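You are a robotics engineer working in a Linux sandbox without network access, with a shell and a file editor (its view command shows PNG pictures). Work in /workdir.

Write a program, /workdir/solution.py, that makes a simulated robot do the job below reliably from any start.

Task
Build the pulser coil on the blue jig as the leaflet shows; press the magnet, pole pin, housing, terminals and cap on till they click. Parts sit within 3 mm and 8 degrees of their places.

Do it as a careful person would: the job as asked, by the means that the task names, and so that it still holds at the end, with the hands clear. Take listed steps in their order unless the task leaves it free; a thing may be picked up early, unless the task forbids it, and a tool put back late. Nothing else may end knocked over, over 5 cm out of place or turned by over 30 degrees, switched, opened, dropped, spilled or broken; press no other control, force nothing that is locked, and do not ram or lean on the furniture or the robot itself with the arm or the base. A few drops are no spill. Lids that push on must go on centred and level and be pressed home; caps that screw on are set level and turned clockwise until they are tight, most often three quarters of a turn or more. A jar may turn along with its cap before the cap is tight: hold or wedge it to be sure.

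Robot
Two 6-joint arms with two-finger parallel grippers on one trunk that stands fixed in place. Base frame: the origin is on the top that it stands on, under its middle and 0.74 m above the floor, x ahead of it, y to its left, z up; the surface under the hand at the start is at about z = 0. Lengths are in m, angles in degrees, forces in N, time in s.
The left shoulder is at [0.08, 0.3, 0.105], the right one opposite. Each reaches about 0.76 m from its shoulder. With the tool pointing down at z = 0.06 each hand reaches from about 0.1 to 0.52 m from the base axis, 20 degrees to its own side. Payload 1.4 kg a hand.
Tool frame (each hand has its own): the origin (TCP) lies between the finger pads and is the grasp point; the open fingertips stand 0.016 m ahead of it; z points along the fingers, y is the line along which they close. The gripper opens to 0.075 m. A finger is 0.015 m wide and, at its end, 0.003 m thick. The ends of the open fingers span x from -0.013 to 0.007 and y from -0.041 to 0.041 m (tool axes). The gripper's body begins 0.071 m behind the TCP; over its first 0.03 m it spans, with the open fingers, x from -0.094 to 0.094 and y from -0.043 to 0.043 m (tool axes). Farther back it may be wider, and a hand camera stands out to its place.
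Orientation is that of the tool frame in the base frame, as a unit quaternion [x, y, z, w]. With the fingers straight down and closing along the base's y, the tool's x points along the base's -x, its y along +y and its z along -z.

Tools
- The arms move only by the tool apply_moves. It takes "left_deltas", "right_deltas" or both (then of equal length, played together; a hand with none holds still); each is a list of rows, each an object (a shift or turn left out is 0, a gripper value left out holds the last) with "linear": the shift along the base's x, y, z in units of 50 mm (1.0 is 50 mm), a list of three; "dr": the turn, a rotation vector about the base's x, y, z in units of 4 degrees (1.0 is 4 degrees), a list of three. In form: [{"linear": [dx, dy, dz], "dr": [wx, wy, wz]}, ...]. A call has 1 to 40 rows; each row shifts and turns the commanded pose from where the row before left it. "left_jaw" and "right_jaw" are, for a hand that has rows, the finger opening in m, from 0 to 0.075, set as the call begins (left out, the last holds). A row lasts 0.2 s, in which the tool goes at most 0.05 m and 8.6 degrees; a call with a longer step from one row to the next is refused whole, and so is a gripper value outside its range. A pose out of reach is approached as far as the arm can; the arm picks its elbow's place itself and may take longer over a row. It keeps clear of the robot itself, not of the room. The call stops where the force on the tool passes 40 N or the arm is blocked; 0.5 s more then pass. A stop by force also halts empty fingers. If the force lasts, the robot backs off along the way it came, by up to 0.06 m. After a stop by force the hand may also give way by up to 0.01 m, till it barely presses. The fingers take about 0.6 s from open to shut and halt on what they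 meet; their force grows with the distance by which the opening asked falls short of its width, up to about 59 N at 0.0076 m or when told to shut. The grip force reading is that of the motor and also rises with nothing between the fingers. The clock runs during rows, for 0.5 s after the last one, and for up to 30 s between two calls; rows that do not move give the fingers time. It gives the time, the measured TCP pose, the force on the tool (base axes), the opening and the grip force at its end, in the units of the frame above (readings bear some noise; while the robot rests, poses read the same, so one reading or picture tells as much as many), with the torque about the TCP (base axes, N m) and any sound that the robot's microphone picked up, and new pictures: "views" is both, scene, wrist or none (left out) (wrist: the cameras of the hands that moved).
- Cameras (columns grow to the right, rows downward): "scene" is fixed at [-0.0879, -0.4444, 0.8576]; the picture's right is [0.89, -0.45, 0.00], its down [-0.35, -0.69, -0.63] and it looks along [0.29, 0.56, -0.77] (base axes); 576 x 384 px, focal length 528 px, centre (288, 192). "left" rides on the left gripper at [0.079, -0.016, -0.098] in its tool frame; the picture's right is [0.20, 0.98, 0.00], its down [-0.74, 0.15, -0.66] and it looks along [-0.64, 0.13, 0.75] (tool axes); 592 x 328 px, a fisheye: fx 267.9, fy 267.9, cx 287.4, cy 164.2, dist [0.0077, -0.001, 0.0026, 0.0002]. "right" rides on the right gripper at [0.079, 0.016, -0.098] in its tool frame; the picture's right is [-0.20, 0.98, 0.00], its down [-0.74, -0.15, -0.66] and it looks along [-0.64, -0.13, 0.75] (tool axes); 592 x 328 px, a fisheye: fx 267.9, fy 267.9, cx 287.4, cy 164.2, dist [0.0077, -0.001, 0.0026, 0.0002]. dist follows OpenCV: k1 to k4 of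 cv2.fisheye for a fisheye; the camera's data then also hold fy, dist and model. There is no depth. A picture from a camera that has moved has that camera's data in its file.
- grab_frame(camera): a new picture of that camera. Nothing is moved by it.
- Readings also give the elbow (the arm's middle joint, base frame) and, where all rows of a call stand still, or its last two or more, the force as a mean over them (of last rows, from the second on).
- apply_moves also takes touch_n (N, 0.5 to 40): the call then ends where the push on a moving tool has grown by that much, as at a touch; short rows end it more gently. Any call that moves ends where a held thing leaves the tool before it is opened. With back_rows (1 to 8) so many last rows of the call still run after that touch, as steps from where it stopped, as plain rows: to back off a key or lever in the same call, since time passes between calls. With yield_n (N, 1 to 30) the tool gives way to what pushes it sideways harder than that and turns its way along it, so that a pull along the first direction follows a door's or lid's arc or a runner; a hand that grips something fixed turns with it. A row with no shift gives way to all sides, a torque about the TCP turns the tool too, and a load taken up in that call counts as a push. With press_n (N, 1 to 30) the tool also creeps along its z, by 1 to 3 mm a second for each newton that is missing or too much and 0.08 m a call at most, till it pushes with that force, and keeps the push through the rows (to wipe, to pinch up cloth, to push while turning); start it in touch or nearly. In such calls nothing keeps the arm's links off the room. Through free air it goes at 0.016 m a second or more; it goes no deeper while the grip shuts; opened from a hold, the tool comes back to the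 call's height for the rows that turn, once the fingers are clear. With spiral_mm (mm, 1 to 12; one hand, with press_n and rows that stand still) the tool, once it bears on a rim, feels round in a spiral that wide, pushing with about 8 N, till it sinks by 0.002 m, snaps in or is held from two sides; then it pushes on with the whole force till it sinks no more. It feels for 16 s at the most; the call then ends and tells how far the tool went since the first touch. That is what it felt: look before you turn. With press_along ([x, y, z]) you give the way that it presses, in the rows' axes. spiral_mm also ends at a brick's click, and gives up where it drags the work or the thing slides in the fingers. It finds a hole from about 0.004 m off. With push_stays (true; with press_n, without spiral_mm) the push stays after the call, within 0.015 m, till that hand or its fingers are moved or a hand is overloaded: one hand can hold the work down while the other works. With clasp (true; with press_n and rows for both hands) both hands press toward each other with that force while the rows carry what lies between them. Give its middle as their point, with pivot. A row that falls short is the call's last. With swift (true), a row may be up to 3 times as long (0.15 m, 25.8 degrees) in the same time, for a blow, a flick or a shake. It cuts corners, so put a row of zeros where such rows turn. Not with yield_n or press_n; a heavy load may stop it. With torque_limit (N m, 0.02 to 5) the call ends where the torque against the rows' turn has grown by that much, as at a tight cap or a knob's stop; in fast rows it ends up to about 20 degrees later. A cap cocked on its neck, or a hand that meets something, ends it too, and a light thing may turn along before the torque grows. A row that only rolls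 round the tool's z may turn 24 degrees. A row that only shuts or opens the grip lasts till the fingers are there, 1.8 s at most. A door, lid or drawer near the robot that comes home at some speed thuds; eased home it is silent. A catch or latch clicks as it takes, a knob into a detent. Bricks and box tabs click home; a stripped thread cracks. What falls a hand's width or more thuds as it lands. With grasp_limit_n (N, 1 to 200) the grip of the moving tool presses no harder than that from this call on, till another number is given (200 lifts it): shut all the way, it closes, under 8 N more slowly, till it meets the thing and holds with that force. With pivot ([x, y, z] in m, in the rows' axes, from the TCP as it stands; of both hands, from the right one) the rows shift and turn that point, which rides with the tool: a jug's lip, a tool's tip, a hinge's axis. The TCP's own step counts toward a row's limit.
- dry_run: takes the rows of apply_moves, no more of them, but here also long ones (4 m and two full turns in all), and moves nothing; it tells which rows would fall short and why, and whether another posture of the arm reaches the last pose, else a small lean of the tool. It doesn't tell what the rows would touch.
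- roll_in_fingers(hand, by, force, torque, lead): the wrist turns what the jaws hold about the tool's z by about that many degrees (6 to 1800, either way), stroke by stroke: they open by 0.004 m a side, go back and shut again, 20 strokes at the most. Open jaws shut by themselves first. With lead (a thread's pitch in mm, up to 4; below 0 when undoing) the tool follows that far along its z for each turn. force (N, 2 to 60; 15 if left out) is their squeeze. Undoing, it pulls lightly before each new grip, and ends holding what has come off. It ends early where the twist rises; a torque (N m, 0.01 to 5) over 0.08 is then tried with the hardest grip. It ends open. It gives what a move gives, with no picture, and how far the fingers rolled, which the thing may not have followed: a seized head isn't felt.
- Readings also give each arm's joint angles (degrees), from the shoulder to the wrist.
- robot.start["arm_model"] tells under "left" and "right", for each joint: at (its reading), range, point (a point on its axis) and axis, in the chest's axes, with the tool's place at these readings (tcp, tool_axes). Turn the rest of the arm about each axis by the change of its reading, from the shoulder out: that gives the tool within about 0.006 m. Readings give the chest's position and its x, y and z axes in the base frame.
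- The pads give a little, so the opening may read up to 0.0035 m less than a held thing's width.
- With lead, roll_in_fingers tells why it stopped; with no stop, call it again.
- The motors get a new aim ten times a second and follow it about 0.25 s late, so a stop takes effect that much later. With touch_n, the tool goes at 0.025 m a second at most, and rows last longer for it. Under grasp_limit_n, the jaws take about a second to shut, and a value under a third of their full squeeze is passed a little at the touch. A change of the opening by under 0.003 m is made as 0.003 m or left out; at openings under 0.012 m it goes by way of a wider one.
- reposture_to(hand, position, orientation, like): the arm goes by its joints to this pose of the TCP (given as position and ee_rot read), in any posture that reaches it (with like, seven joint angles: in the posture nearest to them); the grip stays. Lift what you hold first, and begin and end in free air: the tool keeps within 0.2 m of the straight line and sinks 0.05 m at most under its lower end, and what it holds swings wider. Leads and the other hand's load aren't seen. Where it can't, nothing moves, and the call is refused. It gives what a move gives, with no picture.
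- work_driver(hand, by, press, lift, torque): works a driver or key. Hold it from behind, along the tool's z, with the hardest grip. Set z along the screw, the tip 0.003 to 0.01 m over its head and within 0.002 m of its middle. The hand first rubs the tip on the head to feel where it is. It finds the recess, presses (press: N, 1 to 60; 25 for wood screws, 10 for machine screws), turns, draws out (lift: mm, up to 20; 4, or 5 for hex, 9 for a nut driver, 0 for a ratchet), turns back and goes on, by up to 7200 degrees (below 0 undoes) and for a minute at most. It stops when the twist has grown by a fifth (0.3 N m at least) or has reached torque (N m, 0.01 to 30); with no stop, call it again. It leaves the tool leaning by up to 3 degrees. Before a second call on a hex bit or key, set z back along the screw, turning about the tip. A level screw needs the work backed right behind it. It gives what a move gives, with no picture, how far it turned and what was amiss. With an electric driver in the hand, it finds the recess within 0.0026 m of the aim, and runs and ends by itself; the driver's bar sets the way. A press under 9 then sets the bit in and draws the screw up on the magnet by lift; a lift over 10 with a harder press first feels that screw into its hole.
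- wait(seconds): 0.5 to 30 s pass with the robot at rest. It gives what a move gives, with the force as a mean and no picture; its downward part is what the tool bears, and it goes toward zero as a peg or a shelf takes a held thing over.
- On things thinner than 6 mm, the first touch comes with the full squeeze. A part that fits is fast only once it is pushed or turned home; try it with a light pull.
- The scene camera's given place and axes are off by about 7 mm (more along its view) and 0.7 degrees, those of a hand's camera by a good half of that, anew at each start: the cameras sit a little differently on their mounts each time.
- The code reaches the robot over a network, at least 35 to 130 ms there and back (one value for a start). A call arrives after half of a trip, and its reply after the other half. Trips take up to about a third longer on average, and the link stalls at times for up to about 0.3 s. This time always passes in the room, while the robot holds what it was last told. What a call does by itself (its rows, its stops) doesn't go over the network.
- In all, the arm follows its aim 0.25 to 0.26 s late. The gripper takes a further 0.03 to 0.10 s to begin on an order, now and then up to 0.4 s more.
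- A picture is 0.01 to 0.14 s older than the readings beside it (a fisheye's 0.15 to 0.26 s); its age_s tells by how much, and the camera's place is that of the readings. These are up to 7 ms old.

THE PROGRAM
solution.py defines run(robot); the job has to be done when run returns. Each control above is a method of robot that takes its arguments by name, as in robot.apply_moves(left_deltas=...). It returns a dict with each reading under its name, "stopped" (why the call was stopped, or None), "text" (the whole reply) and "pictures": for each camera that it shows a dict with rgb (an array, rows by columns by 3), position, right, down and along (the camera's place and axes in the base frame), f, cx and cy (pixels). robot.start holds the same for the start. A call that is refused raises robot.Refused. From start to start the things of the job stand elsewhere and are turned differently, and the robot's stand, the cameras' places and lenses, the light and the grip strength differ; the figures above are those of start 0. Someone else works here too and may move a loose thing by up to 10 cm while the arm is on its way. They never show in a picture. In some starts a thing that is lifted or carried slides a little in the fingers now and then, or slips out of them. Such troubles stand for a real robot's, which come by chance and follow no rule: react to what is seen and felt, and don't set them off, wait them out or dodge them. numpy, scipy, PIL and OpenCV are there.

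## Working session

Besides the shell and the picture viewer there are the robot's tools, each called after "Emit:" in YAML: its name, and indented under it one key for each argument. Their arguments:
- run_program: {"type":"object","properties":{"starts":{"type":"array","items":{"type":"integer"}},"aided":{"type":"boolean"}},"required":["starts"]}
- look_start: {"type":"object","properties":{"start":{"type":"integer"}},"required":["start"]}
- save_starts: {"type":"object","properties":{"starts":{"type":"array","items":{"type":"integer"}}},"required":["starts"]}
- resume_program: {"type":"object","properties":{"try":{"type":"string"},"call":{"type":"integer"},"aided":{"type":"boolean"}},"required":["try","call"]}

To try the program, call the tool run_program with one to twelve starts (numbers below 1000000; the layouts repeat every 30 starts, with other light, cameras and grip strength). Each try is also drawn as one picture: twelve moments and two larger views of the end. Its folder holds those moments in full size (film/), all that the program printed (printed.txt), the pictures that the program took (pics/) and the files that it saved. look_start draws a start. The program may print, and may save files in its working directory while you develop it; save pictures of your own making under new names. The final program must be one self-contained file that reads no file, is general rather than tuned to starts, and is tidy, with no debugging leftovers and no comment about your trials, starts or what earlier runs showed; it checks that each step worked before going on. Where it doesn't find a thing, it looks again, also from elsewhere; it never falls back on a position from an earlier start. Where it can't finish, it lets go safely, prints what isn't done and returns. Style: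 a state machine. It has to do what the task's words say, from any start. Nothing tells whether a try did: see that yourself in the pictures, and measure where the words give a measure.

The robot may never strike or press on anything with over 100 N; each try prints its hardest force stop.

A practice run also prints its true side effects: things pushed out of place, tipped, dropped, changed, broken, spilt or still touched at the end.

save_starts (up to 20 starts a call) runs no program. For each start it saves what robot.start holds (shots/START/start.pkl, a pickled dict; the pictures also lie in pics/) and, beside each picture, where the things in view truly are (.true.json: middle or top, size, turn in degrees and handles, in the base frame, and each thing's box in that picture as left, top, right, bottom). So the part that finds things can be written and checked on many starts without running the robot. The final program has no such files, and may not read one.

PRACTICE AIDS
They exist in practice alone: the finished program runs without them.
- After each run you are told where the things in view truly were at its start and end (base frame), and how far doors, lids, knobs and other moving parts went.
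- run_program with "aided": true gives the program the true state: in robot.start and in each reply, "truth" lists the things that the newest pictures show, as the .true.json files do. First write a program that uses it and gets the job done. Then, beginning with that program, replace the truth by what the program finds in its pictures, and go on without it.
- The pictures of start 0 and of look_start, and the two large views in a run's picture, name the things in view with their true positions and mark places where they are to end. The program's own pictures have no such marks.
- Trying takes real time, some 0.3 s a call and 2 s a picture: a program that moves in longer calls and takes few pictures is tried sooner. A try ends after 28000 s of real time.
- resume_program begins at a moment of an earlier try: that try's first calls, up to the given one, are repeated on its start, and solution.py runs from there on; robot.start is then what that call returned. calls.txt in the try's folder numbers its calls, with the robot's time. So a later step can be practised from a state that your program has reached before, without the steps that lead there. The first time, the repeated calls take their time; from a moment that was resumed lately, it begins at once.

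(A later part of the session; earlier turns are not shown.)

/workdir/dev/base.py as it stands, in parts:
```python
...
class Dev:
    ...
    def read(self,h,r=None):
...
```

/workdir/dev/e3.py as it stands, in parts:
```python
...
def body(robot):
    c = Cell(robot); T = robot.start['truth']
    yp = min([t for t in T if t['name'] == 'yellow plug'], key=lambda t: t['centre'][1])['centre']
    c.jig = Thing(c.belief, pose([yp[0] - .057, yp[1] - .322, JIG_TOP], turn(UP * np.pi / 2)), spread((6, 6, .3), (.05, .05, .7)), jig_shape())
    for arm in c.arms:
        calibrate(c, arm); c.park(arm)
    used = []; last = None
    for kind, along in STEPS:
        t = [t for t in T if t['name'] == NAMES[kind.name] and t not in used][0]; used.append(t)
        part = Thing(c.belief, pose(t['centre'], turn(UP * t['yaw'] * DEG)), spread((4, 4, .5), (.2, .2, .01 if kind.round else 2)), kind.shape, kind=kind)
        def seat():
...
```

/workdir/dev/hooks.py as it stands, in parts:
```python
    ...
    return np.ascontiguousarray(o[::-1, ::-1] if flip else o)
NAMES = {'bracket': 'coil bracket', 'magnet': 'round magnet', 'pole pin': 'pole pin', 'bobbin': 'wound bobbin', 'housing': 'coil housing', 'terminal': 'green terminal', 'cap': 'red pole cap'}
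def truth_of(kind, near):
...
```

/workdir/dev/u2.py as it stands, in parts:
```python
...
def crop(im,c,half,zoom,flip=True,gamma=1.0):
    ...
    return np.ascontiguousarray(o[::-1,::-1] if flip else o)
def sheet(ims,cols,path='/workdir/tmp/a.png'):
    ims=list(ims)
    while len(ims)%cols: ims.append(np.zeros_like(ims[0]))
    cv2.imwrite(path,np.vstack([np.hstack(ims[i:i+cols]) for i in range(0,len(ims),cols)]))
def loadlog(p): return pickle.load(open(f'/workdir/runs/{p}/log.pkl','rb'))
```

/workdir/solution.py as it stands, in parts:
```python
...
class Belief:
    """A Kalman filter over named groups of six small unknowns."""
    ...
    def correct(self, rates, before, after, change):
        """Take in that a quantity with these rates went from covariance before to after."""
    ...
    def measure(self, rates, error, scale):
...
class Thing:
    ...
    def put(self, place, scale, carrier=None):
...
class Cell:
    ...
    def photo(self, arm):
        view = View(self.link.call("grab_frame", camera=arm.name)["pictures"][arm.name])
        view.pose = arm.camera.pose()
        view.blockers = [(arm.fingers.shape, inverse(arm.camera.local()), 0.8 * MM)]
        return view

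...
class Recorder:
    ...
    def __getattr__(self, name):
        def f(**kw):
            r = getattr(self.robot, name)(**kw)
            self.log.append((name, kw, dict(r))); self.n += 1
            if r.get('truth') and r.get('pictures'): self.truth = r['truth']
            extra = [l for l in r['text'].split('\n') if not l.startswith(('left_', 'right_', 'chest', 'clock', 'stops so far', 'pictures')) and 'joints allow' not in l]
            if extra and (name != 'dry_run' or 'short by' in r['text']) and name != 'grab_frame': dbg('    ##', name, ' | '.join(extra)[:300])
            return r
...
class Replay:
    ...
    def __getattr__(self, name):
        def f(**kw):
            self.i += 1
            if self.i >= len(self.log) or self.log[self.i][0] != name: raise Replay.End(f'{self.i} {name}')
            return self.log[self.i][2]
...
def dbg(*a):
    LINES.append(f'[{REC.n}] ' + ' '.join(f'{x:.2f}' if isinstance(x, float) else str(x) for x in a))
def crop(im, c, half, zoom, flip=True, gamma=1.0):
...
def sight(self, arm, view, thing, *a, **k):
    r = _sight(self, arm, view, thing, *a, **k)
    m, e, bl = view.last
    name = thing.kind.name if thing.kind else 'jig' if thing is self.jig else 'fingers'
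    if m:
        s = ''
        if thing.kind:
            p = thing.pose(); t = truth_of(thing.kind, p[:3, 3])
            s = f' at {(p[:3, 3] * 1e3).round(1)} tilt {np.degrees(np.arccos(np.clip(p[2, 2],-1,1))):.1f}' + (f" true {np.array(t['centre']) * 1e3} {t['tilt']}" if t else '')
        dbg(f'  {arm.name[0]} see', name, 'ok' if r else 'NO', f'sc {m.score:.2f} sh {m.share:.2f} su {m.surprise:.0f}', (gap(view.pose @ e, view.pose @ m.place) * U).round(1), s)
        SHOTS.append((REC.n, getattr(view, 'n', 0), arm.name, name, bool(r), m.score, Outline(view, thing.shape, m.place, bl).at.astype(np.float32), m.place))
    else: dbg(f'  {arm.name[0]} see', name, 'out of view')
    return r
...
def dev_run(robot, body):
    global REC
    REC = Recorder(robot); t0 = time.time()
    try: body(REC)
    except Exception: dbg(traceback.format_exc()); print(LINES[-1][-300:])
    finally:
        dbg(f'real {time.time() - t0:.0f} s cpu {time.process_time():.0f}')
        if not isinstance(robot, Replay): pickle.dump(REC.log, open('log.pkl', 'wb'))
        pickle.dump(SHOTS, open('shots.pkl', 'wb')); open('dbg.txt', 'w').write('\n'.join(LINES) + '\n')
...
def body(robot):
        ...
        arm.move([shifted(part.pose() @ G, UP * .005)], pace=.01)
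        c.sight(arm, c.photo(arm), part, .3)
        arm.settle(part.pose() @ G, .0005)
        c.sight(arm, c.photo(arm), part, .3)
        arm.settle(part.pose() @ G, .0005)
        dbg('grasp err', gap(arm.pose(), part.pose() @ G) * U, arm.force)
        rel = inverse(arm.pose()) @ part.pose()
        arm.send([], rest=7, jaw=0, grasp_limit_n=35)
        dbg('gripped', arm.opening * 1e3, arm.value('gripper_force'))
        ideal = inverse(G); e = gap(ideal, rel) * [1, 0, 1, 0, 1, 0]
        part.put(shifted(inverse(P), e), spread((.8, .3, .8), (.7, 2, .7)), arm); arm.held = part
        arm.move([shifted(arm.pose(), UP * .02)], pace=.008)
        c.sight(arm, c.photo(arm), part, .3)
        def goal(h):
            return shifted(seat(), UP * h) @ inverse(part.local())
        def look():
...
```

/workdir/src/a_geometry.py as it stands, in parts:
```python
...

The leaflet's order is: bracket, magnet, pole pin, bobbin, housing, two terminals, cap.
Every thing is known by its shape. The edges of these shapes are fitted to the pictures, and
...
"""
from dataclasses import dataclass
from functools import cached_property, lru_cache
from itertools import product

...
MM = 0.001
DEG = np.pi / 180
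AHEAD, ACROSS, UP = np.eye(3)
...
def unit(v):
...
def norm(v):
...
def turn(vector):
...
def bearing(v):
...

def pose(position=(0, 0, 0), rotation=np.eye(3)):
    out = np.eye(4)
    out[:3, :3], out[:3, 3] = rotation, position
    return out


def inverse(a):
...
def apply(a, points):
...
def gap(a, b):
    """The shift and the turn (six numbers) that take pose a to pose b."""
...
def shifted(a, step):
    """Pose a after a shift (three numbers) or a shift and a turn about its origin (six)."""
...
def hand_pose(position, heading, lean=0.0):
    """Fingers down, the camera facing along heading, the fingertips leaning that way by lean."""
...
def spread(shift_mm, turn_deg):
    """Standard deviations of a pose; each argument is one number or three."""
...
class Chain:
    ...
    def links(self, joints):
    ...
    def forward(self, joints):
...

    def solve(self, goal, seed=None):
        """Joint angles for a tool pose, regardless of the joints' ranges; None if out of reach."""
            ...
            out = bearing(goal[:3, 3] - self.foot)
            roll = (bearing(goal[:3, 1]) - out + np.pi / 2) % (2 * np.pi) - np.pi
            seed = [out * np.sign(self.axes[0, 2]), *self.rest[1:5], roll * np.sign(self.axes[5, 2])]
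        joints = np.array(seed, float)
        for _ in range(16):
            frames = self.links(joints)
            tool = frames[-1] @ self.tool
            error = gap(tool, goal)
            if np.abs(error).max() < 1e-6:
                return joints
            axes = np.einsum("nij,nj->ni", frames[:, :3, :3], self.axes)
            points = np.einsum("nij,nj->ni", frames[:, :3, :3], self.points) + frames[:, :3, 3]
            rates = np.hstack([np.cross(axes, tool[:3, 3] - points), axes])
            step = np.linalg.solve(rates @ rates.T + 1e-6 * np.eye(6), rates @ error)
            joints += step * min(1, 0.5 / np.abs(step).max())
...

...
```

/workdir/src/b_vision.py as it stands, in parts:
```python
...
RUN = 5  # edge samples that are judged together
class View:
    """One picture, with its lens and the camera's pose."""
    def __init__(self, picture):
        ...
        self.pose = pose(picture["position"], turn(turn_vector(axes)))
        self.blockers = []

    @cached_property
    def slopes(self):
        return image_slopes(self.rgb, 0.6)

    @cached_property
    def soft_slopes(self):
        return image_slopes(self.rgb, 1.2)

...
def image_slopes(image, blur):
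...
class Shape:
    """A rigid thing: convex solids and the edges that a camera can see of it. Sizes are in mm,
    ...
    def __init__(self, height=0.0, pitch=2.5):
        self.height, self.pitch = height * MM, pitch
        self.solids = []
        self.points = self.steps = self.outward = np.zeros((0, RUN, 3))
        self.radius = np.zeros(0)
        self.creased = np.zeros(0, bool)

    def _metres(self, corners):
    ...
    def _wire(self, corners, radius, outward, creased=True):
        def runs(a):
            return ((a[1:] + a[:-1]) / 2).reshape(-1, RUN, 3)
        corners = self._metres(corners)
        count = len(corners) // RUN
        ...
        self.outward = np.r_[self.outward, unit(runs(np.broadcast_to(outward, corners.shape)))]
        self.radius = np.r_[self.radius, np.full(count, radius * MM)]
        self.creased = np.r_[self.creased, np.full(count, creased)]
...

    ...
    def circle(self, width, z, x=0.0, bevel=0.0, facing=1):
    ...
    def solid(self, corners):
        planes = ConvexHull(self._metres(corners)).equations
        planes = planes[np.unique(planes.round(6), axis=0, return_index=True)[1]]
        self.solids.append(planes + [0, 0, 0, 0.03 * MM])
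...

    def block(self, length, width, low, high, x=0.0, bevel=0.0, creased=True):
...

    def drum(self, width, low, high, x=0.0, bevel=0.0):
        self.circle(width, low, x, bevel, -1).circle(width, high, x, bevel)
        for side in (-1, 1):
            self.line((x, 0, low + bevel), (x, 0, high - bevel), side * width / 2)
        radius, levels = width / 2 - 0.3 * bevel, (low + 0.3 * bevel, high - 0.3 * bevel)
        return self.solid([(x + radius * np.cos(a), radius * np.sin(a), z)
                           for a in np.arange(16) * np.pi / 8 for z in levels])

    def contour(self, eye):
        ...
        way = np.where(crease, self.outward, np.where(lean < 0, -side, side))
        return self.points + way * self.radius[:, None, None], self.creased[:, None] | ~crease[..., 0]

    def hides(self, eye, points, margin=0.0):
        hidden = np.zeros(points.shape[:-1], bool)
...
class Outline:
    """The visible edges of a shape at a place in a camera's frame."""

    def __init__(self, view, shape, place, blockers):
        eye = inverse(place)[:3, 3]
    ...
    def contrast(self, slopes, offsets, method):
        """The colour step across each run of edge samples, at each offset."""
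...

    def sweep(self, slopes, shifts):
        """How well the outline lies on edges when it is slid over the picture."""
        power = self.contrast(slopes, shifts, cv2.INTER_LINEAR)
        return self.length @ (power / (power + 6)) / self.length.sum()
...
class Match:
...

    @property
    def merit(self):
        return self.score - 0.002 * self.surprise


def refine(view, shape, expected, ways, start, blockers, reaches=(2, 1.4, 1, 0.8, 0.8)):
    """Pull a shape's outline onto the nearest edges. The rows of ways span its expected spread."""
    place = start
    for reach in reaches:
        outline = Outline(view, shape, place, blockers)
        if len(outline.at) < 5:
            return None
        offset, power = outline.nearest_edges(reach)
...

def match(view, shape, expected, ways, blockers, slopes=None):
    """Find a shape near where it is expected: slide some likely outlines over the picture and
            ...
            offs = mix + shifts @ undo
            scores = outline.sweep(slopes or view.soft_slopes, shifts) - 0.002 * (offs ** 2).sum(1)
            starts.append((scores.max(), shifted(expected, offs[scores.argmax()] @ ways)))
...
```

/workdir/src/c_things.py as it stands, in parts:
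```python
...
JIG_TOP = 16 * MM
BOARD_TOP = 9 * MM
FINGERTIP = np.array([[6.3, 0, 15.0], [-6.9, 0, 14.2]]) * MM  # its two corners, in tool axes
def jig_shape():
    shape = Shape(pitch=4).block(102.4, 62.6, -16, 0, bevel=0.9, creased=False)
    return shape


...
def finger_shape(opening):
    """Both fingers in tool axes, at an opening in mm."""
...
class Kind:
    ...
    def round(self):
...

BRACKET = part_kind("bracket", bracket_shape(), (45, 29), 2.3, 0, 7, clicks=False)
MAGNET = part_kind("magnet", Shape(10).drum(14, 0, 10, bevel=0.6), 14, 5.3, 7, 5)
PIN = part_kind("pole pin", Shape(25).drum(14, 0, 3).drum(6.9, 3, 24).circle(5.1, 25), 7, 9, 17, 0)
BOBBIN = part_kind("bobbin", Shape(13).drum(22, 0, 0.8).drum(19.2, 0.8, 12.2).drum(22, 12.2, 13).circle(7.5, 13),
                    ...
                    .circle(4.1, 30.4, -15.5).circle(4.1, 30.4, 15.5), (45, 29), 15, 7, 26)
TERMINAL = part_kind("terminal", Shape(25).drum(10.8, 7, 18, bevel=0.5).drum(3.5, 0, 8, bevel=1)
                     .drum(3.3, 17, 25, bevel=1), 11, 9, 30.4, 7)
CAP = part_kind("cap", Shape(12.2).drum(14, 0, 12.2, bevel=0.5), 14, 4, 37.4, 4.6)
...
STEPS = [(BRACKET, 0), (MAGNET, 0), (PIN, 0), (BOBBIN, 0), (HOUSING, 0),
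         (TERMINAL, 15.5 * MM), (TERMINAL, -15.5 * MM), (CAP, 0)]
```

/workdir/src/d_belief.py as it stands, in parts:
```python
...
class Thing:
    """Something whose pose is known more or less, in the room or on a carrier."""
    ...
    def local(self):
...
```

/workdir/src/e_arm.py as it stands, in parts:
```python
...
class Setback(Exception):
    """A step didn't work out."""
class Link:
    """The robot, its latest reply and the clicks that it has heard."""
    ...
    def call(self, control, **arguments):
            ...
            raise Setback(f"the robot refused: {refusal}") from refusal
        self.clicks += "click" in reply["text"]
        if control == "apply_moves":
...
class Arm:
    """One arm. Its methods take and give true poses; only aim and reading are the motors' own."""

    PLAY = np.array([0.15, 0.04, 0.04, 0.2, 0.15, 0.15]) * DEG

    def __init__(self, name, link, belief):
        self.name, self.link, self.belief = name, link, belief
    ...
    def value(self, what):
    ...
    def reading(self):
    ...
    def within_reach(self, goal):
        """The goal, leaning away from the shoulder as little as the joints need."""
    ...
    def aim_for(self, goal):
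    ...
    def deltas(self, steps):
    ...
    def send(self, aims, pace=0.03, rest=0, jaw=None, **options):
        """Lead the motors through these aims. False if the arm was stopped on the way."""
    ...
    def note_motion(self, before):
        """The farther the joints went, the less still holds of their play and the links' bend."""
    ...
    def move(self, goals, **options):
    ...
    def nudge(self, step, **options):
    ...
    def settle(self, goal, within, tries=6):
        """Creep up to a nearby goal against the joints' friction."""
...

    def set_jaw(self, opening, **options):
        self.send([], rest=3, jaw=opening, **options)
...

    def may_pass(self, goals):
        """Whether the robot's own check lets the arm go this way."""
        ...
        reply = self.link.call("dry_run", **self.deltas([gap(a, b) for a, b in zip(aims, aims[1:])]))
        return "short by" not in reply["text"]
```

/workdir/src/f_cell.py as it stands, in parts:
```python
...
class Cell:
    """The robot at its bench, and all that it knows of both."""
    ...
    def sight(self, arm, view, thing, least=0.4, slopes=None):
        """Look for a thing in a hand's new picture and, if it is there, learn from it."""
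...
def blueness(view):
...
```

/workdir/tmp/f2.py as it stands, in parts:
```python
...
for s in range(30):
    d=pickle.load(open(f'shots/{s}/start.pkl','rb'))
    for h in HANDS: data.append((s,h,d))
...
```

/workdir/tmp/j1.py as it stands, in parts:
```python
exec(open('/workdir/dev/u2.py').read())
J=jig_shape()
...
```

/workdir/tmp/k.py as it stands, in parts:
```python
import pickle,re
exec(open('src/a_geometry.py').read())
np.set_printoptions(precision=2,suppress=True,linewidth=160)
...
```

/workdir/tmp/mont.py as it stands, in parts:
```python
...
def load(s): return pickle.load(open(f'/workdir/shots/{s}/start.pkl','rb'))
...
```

```bash
cd /workdir; cat > tmp/t.py <<'E'
exec(open('/workdir/dev/u2.py').read())
names={}
im=np.full((760,1000,3),255,np.uint8)
px=lambda p:(int(500-p[1]*1000),int(700-p[0]*1000))
for s in range(30):
    T=pickle.load(open(f'shots/{s}/start.pkl','rb')).get('truth')
    if not T:
        T=[]
        for f in glob.glob(f'shots/{s}/pics/*.true.json'):
            d=json.load(open(f)); d=d if isinstance(d,list) else d.get('things',d)
            T+=[t for t in d if not any(u['name']==t['name'] and u.get('centre')==t.get('centre') for u in T)]
    yp=min([t for t in T if t['name']=='yellow plug'],key=lambda t:t['centre'][1])['centre']; j=np.array([yp[0]-.061,yp[1]-.322,0])
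    for t in T:
        if 'centre' not in t: continue
        names.setdefault(t['name'],[]).append((s,np.array(t['centre'])-j,t.get('size'),t.get('yaw'),t.get('tilt')))
        col={'coil bracket':(0,160,200),'round magnet':(0,0,0),'pole pin':(150,150,150),'wound bobbin':(0,80,160),'coil housing':(120,0,120),'green terminal':(0,180,0),'red pole cap':(0,0,255)}.get(t['name'])
        if col: cv2.putText(im,str(s),px(t['centre']),0,.35,col,1)
for k,v in names.items():
    P=np.array([a[1] for a in v]); print(k,len(v),P.min(0),P.max(0),v[0][2],v[0][3],v[0][4])
for y in(.3,-.3): cv2.circle(im,px((.06,y)),45,(0,0,0)); cv2.circle(im,px((.06,y)),470,(200,200,200))
cv2.circle(im,px((0,0)),45,(0,0,0))
cv2.imwrite('tmp/a.png',im[120:])
E
python3 tmp/t.py
```

```text
coil bracket 30 [-0.21 -0.15  0.01] [0.13 0.25 0.01] [0.082, 0.029, 0.012] 43.0 0
wound bobbin 30 [-0.19 -0.13  0.01] [0.19 0.28 0.02] [0.022, 0.022, 0.013] -23.0 0
round magnet 29 [-0.19 -0.14  0.01] [0.15 0.28 0.01] [0.014, 0.014, 0.01] -72.0 0
pole pin 29 [-0.2  -0.12  0.01] [0.15 0.29 0.02] [0.014, 0.014, 0.025] 85.0 0
coil housing 30 [-0.16 -0.3   0.01] [0.13 0.14 0.02] [0.045, 0.029, 0.03] -18.0 0
green terminal 56 [-0.15 -0.28  0.01] [0.16 0.19 0.02] [0.011, 0.011, 0.025] 136.0 0
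red pole cap 30 [-0.17 -0.29  0.01] [0.19 0.19 0.01] [0.014, 0.014, 0.012] 41.0 0
yellow plug 60 [0.06 0.32 0.01] [0.06 0.38 0.01] [0.013, 0.013, 0.054] -90.0 90
white plug 60 [0.06 0.44 0.01] [0.06 0.5  0.01] [0.013, 0.013, 0.054] -90.0 90
long parts board 26 [-0.12  0.12  0.01] [0.06 0.21 0.01] [0.13, 0.2, 0.009] -90.0 0
yellow lead 30 [-0.06  0.35  0.  ] [-0.05  0.35  0.  ] None None None
white lead 30 [-0.06  0.47  0.  ] [-0.05  0.47  0.  ] None None None
green plug 12 [0.06 0.56 0.01] [0.06 0.56 0.01] [0.013, 0.013, 0.054] -90.0 90
short parts board 28 [-0.12 -0.21  0.01] [ 0.05 -0.14  0.01] [0.13, 0.16, 0.018] -76.0 0
```

View /workdir/tmp/a.png

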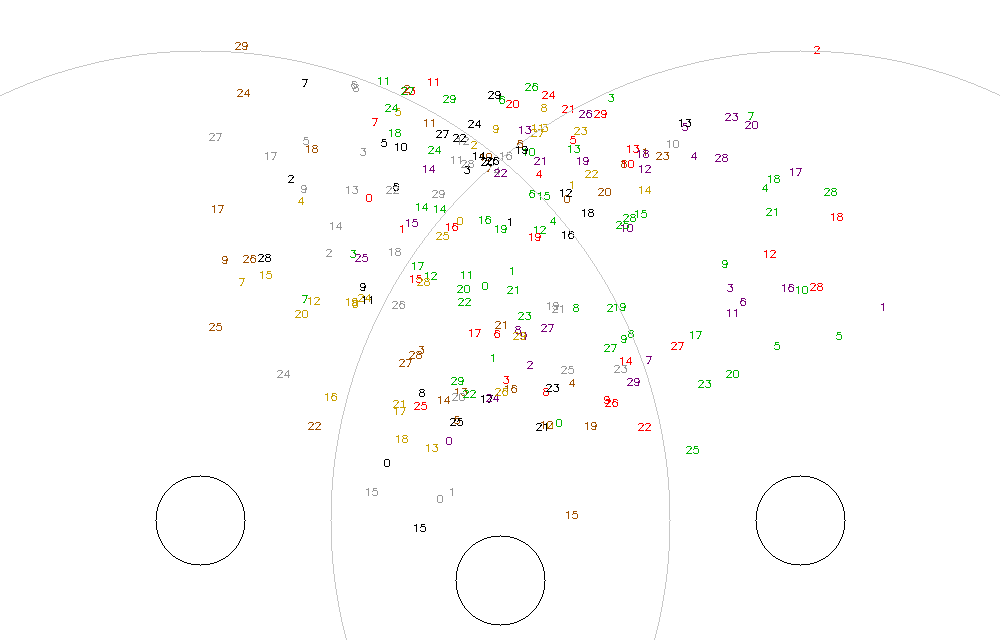

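View /workdir/runs/007_start22/film.png

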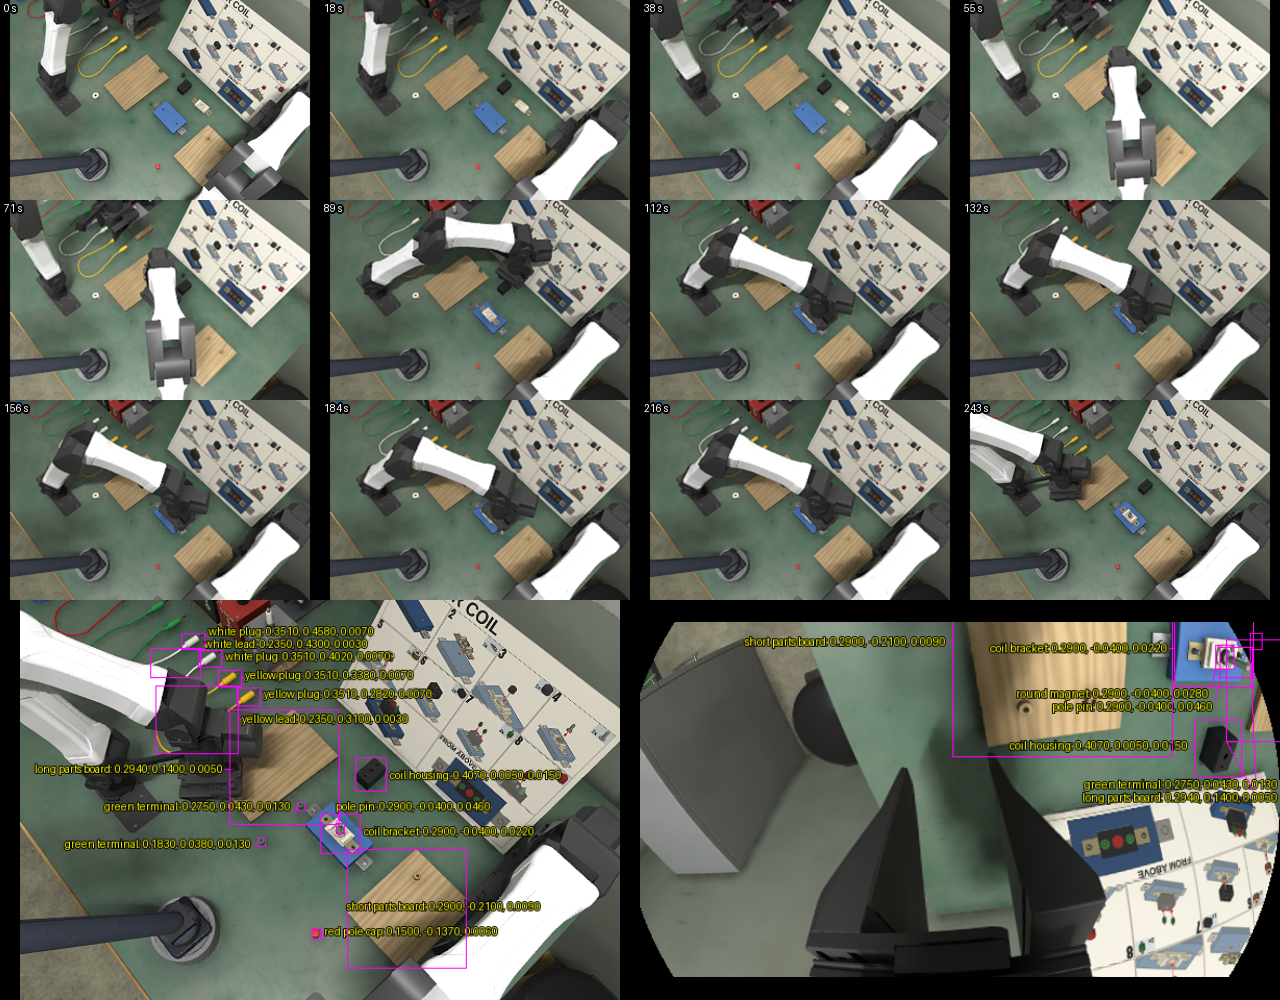

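```bash
cd /workdir; cat > tmp/jv.py <<'E'
exec(open('/workdir/dev/u2.py').read())
import copy
class R:
    def __init__(s,start): s.start=start
def seq(run):
    log=loadlog(run)
    if isinstance(log[0],dict): return log[0]['r'],[(e['r'],e['r']['pictures']) for e in log[1:]]
    out=[];last=None
    for n,kw,r in log[1:22]:
        if n=='apply_moves': out.append([r,{}])
        else: out[-1][1]=r['pictures']
    return log[0][2],out
def chroma(rgb,blur,hi=.5):
    L=np.log((cv2.GaussianBlur(rgb,(0,0),blur) if blur else rgb)+8); return np.clip(L[...,2]-L[...,:2].mean(-1),0,hi)
def trial(run,mode,shape):
    start,S=seq(run); c=Cell(R(start)); T=start['truth']
    yp=min([t for t in T if t['name']=='yellow plug'],key=lambda t:t['centre'][1])['centre']
    c.jig=Thing(c.belief,pose([yp[0]-.061,yp[1]-.322,JIG_TOP],turn(UP*np.pi/2)),spread((6,6,.3),(.05,.05,.7)),shape)
    su=[];sc=[];dz=[];cnt={}
    for r,pics in S:
        b=[a.reading for a in c.arms]; c.link.reply=r
        for a,x in zip(c.arms,b): a.note_motion(x)
        for a in c.arms:
            if a.name not in pics: continue
            v=View(pics[a.name]); v.pose=a.camera.pose(); v.blockers=[(a.fingers.shape,inverse(a.camera.local()),.8*MM)]
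            cnt[a.name]=cnt.get(a.name,0)+1
            if cnt[a.name]<4: c.sight(a,v,a.fingers)
            v.blockers=[(a.fingers.shape,inverse(a.camera.local()),.8*MM)]
            sl=image_slopes(blueness(v)*200,1.5)
            if mode=='chroma': v.slopes=image_slopes(chroma(v.rgb,0)*200,.8)
            if mode=='mix': v.slopes=image_slopes(np.dstack([v.rgb*.5,chroma(v.rgb,.5)*200]),.6)
            m=c.sight(a,v,c.jig,.3,sl)
            if m and cnt[a.name]>1: su.append(m.surprise); sc.append(m.score)
            if not m: su.append(60)
    return np.mean(su),np.mean(sc),(c.jig.pose()[:2,3]-c.jig.place[:2,3])*1e3
for mode,cr,dims in (('rgb',False,(102.4,62.6,.9)),('rgb',True,(102.4,62.6,.9)),('chroma',False,(102.4,62.6,.9)),('mix',True,(102.4,62.6,.9)),('mix',False,(102.4,62.6,.9)),('rgb',True,(104,64,1.5)),('chroma',False,(104,64,1.5))):
    sh=Shape(pitch=4).block(dims[0],dims[1],-16,0,bevel=dims[2],creased=cr)
    o=[trial(r,mode,sh) for r in ('007_start22','007_start24','005_start0','005_start3','005_start22')]
    print(mode,cr,dims,'su',np.array([a[0] for a in o]),'sc',np.mean([a[1] for a in o]).round(2),'dx',np.array([a[2][0] for a in o]).round(1))
E
time python3 tmp/jv.py
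```

```text
rgb False (102.4, 62.6, 0.9) su [7.94 4.5  3.63 2.98 2.97] sc 0.77 dx [-11.2  -7.8  -1.   -7.4 -12.5]
rgb True (102.4, 62.6, 0.9) su [ 6.12  7.32  3.61 11.61  4.3 ] sc 0.7 dx [-12.1  -7.5  -2.1  -6.8 -13. ]
chroma False (102.4, 62.6, 0.9) su [6.78 3.63 5.3  5.49 6.25] sc 0.8 dx [-8.7 -6.3  4.7 -2.1 -7.6]
mix True (102.4, 62.6, 0.9) su [8.33 4.87 8.74 9.91 7.89] sc 0.69 dx [ -9.3  -8.8  -0.2  -7.5 -12.5]
mix False (102.4, 62.6, 0.9) su [6.17 3.27 4.76 5.08 4.94] sc 0.83 dx [-8.7 -6.7  4.1 -3.1 -7.8]
rgb True (104, 64, 1.5) su [7.51 6.41 3.41 3.77 3.63] sc 0.73 dx [-11.9  -8.4  -1.   -7.9 -12.1]
chroma False (104, 64, 1.5) su [3.57 2.67 3.15 4.06 3.83] sc 0.81 dx [-8.6 -6.4  5.6 -1.1 -6.9]
real	1m19.691s
user	1m23.564s
sys	0m1.698s
```

```bash
cd /workdir; cat > tmp/jv2.py <<'E'
exec(open('/workdir/dev/u2.py').read())
def chroma(rgb,blur,hi=.5):
    L=np.log((cv2.GaussianBlur(rgb,(0,0),blur) if blur else rgb)+8); return np.clip(L[...,2]-L[...,:2].mean(-1),0,hi)
data=[]
for run,ns in (('007_start24',(85,98,100,107)),('007_start22',(91,105,148,165,181,228))):
    log=loadlog(run); shots=pickle.load(open(f'runs/{run}/shots.pkl','rb'))
    fp=[s[7] for s in shots if s[3]=='fingers' and s[2]=='left'][-1]
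    for n in ns:
        w=[e[2]['left_gripper_width'] for e in log[:n] if e[0]=='apply_moves'][-1]
        data.append((log[n][2]['pictures']['left'],[s[7] for s in shots if s[1]==n and s[3]=='jig'][0],[(finger_shape(w*1e3),fp,2*MM)]))
ims=[]
for mode,cr,dims in (('rgb',False,(102.4,62.6,.9)),('rgb',False,(104,64,2)),('rgb',False,(104,64,3)),('chroma',False,(104,64,1.5)),('chroma',False,(104,64,2.5)),('chroma',False,(105,65,2.5)),('mix',False,(104,64,1.5)),('mix',False,(104,64,2.5))):
    sh=Shape(pitch=4).block(dims[0],dims[1],-16,0,bevel=dims[2],creased=cr); out=[]
    for pic,jp,bl in data:
        v=View(pic); u=View(pic); u.slopes=image_slopes(chroma(v.rgb,0)*200,.8)
        b=match(v,BRACKET.shape,jp@pose([0,0,.006]),np.diag(spread(2,.7)),bl)
        W=np.diag(spread(2,.7)); m=match(u,sh,jp,W,bl+[(BRACKET.shape,b.place,MM)],u.slopes)
        if mode=='mix': u.slopes=image_slopes(np.dstack([v.rgb*.5,chroma(v.rgb,.5)*200]),.6)
        if mode=='rgb': u=v
        m=refine(u,sh,m.place,W,m.place,bl+[(BRACKET.shape,b.place,MM)],(1.2,1,.8,.8,.8))
        b=match(v,BRACKET.shape,m.place@pose([0,0,.006]),np.diag(spread(2,.3)),bl)
        out.append(np.r_[(inverse(m.place)@b.place)[:3,3]*1e3,m.score,b.score])
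        if mode=='mix' and dims[2]==2.5 and len(out) in (1,9):
            o=crop(v.rgb,(290,140),135,2.8,False); 
            for p in Outline(v,sh,m.place,bl).at[:,::2].reshape(-1,2):
                q=((p-(290,140)+135)*2.8).round().astype(int)
                if 0<=q.min() and q.max()<len(o): o[q[1],q[0]]=(0,255,255)
            ims.append(o)
    out=np.array(out); print(mode,cr,dims,out.mean(0),'z',out[:,2].round(1))
sheet(ims,2)
E
time python3 tmp/jv2.py
```

```text
rgb False (102.4, 62.6, 0.9) [ 1.89 -0.1   3.55  0.7   0.57] z [4.4 2.5 2.8 3.4 3.8 3.5 4.3 3.  3.8 4. ]
rgb False (104, 64, 2) [1.08 0.24 5.52 0.7  0.57] z [6.4 4.6 4.6 5.2 5.8 5.5 5.9 5.3 6.  5.9]
rgb False (104, 64, 3) [1.55 0.28 4.69 0.69 0.57] z [5.6 3.8 3.7 4.5 5.3 4.6 5.  4.5 5.1 4.9]
chroma False (104, 64, 1.5) [1.1  0.13 5.24 0.82 0.57] z [6.6 4.2 5.  5.1 5.2 5.1 5.6 4.9 5.3 5.3]
chroma False (104, 64, 2.5) [0.65 0.13 4.38 0.83 0.57] z [5.7 3.4 4.1 4.4 4.3 4.3 4.6 4.1 4.4 4.4]
chroma False (105, 65, 2.5) [1.58 0.43 6.34 0.84 0.57] z [7.6 5.8 6.2 6.1 6.1 6.1 6.4 6.3 6.4 6.4]
mix False (104, 64, 1.5) [1.01 0.13 5.2  0.81 0.57] z [6.6 4.2 4.9 5.1 5.2 5.1 5.5 4.9 5.3 5.3]
mix False (104, 64, 2.5) [0.56 0.12 4.34 0.82 0.58] z [5.6 3.4 4.1 4.3 4.3 4.2 4.5 4.2 4.4 4.4]
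real	0m19.858s
user	0m20.033s
sys	0m0.545s
```

View /workdir/tmp/a.png

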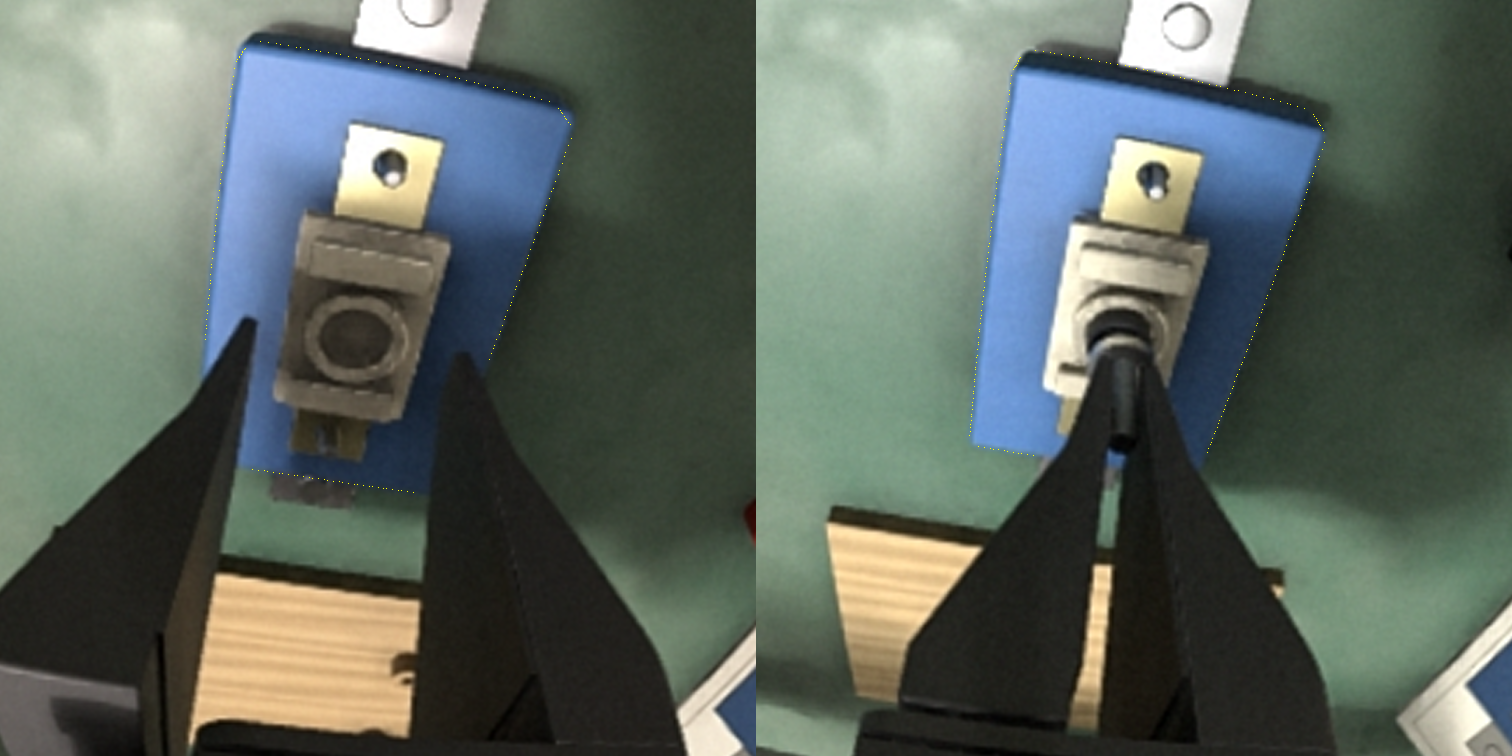

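```bash
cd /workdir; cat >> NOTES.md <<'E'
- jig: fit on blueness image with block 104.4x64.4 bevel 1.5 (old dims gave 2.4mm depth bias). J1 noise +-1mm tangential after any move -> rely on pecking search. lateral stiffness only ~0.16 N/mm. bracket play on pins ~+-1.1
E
python3 - <<'E'
import re
def sub(f,a,b):
    s=open(f).read(); assert s.count(a)==1,(f,a,s.count(a)); open(f,'w').write(s.replace(a,b))
sub('src/a_geometry.py','from dataclasses import dataclass\n','from copy import copy\nfrom dataclasses import dataclass, replace\nfrom enum import Enum, auto\n')
sub('src/a_geometry.py','from itertools import product','from itertools import islice, product')
sub('src/a_geometry.py','''def pose(position''','''def towards(angle):
    return np.array([np.cos(angle), np.sin(angle), 0])


def wrapped(angle):
    return (angle + np.pi) % (2 * np.pi) - np.pi


def tilt_of(a):
    return np.arccos(np.clip(a[2, 2], -1, 1))


def pose(position''')
sub('src/a_geometry.py','''            roll = (bearing(goal[:3, 1]) - out + np.pi / 2) % (2 * np.pi) - np.pi
''','''            roll = wrapped(bearing(goal[:3, 1]) - out - np.pi / 2)
''')
sub('src/a_geometry.py','''            frames = self.links(joints)
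            tool = frames[-1] @ self.tool
            error = gap(tool, goal)
            if np.abs(error).max() < 1e-6:
                return joints
            axes = np.einsum("nij,nj->ni", frames[:, :3, :3], self.axes)
            points = np.einsum("nij,nj->ni", frames[:, :3, :3], self.points) + frames[:, :3, 3]
            rates = np.hstack([np.cross(axes, tool[:3, 3] - points), axes])
''','''            tool, rates = self.motion(joints)
            error = gap(tool, goal)
            if np.abs(error).max() < 1e-6:
                return joints
''')
sub('src/a_geometry.py','''    def solve(self''','''    def motion(self, joints):
        """The tool's pose and, a row for each joint, how that joint shifts and turns it."""
        frames = self.links(joints)
        tool = frames[-1] @ self.tool
        axes = np.einsum("nij,nj->ni", frames[:, :3, :3], self.axes)
        points = np.einsum("nij,nj->ni", frames[:, :3, :3], self.points) + frames[:, :3, 3]
        return tool, np.hstack([np.cross(axes, tool[:3, 3] - points), axes])

    def solve(self''')
sub('src/b_vision.py','''        self.blockers = []
''','''        self.blockers = []

    def in_blue(self):
        """The same view with only the blueness of each pixel, which shading hardly changes."""
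        logs, view = np.log(self.rgb + 8), copy(self)
        view.rgb = np.clip(logs[..., 2] - logs[..., :2].mean(-1), 0, 0.5) * 200
        view.slopes, view.soft_slopes = image_slopes(view.rgb, 0.8), image_slopes(view.rgb, 1.8)
        return view
''')
sub('src/b_vision.py','self.radius = np.zeros(0)','self.radius = np.zeros((0, RUN, 1))')
sub('src/b_vision.py','reshape(-1, RUN, 3)\n        corners','reshape(-1, RUN, a.shape[1])\n        corners')
sub('src/b_vision.py','np.full(count, radius * MM)]','runs(np.linspace(*np.broadcast_to(radius, 2), len(corners))[:, None] * MM)]')
sub('src/b_vision.py','self.radius[:, None, None]','self.radius')
sub('src/b_vision.py','''    def drum(self, width, low, high, x=0.0, bevel=0.0):
        self.circle(width, low, x, bevel, -1).circle(width, high, x, bevel)
        for side in (-1, 1):
            self.line((x, 0, low + bevel), (x, 0, high - bevel), side * width / 2)
        radius, levels = width / 2 - 0.3 * bevel, (low + 0.3 * bevel, high - 0.3 * bevel)
        return self.solid([(x + radius * np.cos(a), radius * np.sin(a), z)
                           for a in np.arange(16) * np.pi / 8 for z in levels])
''','''    def drum(self, width, low, high, bevel=0.0):
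        """A cylinder or, with two widths, a cone."""
        widths = np.broadcast_to(width, 2)
        self.circle(widths[0], low, 0, bevel, -1).circle(widths[1], high, 0, bevel)
        for side in (-1, 1):
            self.line((0, 0, low + bevel), (0, 0, high - bevel), side * widths / 2)
        return self.solid([towards(a) * (w / 2 - 0.3 * bevel) + UP * z for a in np.arange(16) * np.pi / 8
                           for w, z in zip(widths, (low + 0.3 * bevel, high - 0.3 * bevel))])
''')
sub('src/b_vision.py','''    def hides(self''','''    def distance(self, points):
        """About how far these points lie outside of it."""
        return np.min([(points @ planes[:, :3].T + planes[:, 3]).max(-1) for planes in self.solids], axis=0)

    def lowest(self, place):
        return apply(place, self.corners)[:, 2].min()

    def hides(self''')
sub('src/b_vision.py','''        self.solids = []
''','''        self.solids, self.corners = [], np.zeros((0, 3))
''')
sub('src/b_vision.py','''        planes = ConvexHull(self._metres(corners)).equations
''','''        self.corners = np.r_[self.corners, self._metres(corners)]
        planes = ConvexHull(self._metres(corners)).equations
''')
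sub('src/b_vision.py','blockers, slopes=None):','blockers):')
sub('src/b_vision.py','outline.sweep(slopes or view.soft_slopes, shifts)','outline.sweep(shifts)')
sub('src/b_vision.py','def sweep(self, slopes, shifts)','def sweep(self, shifts)')
sub('src/b_vision.py','self.contrast(slopes, shifts, cv2.INTER_LINEAR)','self.contrast(self.view.soft_slopes, shifts, cv2.INTER_LINEAR)')
sub('src/c_things.py','''    shape = Shape(pitch=4).block(102.4, 62.6, -16, 0, bevel=0.9, creased=False)
    return shape
''','''    """The blue block, its two pins and the strap that bolts it down."""
    shape = Shape(pitch=4).block(104.4, 64.4, -16, 0, bevel=1.5, creased=False)
    for end in (-1, 1):
        shape.solid(list(product((end * 32, end * 36), (-2, 2), (0, 9))))
        shape.solid(list(product((end * 59, end * 68), (-4.5, 4.5), (-13, -9))))
    return shape.solid(list(product((-75, 75), (-13, 13), (-16, -13))))
''')
sub('src/c_things.py','''Shape(25).drum(14, 0, 3).drum(6.9, 3, 24).circle(5.1, 25)''','''Shape(25).drum(14, 0, 3).drum(6.9, 3, 23).drum((6.9, 5.1), 23, 25)''')
sub('src/c_things.py','''.drum(3.5, 0, 8, bevel=1)
                     .drum(3.3, 17, 25, bevel=1)''','''.drum((1.9, 3.6), 0, 3)
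                     .drum(3.6, 3, 8).drum(3.2, 17, 25, bevel=0.4)''')
sub('src/c_things.py','2.3, 0, 7, clicks','2.3, 0, 9, clicks')
sub('src/e_arm.py','self.clicks += "click" in reply["text"]','''self.clicks += any(line.startswith("heard") and ("snap" in line or "click" in line)
                           for line in reply["text"].splitlines())''')
sub('src/e_arm.py','''0.15, 0.15]) * DEG
''','''0.15, 0.15]) * DEG
    STIFFNESS = np.array([80, 80, 80, 10, 10, 10])  # N m for each radian
''')
sub('src/e_arm.py','''    def set_jaw(self''','''    @property
    def lag(self):
        """How far the motors aim below the tool; it tells how hard the hand bears down."""
        return self.reading[2, 3] - self.aim[2, 3]

    def push(self, joints, point, force):
        """Aim the soft joints beyond these angles, so that the hand presses straight down at point."""
        load = -UP * force
        torques = self.chain.motion(joints)[1] @ np.r_[load, np.cross(point - self.pose()[:3, 3], load)]
        return self.send([self.chain.forward(joints + torques / self.STIFFNESS)], pace=0.004, rest=1)

    def set_jaw(self''')
E
cat > src/f_cell.py <<'E'
# --------------------------------------------------------------------------- the workplace

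@lru_cache(maxsize=32)
def hand_points(narrow, wide):
    """Points on the hand, in tool axes, while its jaws go between two openings (mm)."""
    points = list(product(np.linspace(-94, 94, 11), np.linspace(-45, 45, 5), (-71, -120)))
    for z in (15, 11, 6, 0, -7, -15, -25, -36, -48, -60):
        back = np.interp(z, (-62, 15), (-72, -6.9))
        outer = wide / 2 + np.interp(z, (-62, -12, 15), (28, 7.6, 2.9))
        points += product(np.linspace(back, 6.4, 6), (-outer, -narrow / 2, narrow / 2, outer), [z])
    return np.array(points) * MM


class Cell:
    """The robot at its bench, and all that it knows of both."""

    def __init__(self, robot):
        self.link, self.belief = Link(robot), Belief()
        self.arms = [Arm(name, self.link, self.belief) for name in ("right", "left")]
        self.parked = set()
        self.jig = self.bench = None
        self.loose, self.built = [], []

    def photo(self, arm):
        view = View(self.link.call("grab_frame", camera=arm.name)["pictures"][arm.name])
        view.pose = arm.camera.pose()
        view.blockers = [(arm.fingers.shape, inverse(arm.camera.local()), 0.8 * MM)]
        return view

    def sight(self, arm, view, thing, least=0.3):
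        """Look for a thing in a hand's new picture and, if it is there, learn from it."""
        def where():
            return inverse(arm.camera.pose()) @ thing.pose()

        expected = where()
        rates = self.belief.rates(where, arm.camera.keys + thing.keys)
        ray, size = expected[:3, 3], np.ptp(thing.shape.points, axis=(0, 1)).max()
        blur = norm(ray) / view.focal[0] * 0.15
        noise = block_diag(np.eye(3) * blur ** 2 + np.outer(ray, ray) * (2.5 * blur / size) ** 2,
                           np.eye(3) * (4 * blur / size) ** 2)
        before = rates @ self.belief.cov @ rates.T + noise
        ways = np.linalg.cholesky(before).T
        back = inverse(arm.camera.pose())
        others = [t for t in (self.jig, arm.held, *self.built, *self.loose) if t and t is not thing]
        blockers = [(t.shape, back @ t.pose(), 0.6 * MM if t is arm.held else -0.3 * MM) for t in others]
        blockers = [b for b in blockers if norm(b[1][:3, 3] - ray) < 0.1] + view.blockers
        found = match(view.in_blue() if thing is self.jig else view, thing.shape, expected, ways,
                      [] if thing is arm.fingers else blockers)
        if not found or found.score < least or found.surprise > 60:
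            return None
        after = ways.T @ np.linalg.solve(found.certainty + np.eye(6), ways)
        self.belief.correct(rates, before, after, gap(expected, found.place))
        view.pose = arm.camera.pose()
        return found

    def rest_on(self, part, height):
        """Take in that a part's lowest point is at this height."""
        rates = self.belief.rates(part.pose, part.keys)[2:3]
        self.belief.measure(rates, [height - part.shape.lowest(part.pose())], [0.4 * MM])

    def risk(self, tool, points, but=None):
        """A measure of how near points that ride on a tool come to anything: 3 for a touch."""
        wanted = 0.07 * np.maximum(FINGERTIP[0, 2] - points[:, 2], 0)
        points = apply(tool, points)
        gaps = self.bench.gaps(points, wanted)
        for thing in (self.jig, *self.built, *self.loose):
            place = thing.pose()
            if thing is not but and norm(place[:3, 3] - tool[:3, 3]) < 0.2:
                gaps.append((thing.shape.distance(apply(inverse(place), points)) - wanted).min())
        return 3 * np.exp(-np.array(gaps) / (2.5 * MM)).sum()

    def way(self, arm, goal):
        """The lowest route to a goal that keeps the hand and its load well clear."""
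        if not self.bench:
            return arm.route(goal, min(arm.pose()[2, 3], goal[2, 3]))
        points = hand_points(0, round(arm.opening / MM) + 5)
        if arm.held:
            points = np.r_[points, apply(arm.held.local(), arm.held.shape.corners)]
        routes = []
        for height in np.arange(0.075 if arm.held else 0.06, 0.16, 0.015):
            route = arm.route(goal, height)
            level = [a for a in route if a[2, 3] > height - MM]
            routes.append((max(self.risk(shifted(a, -UP * 8 * MM), points) for a in level), route))
            if routes[-1][0] < 0.1:
                break
        return min(routes, key=lambda r: r[0])[1]

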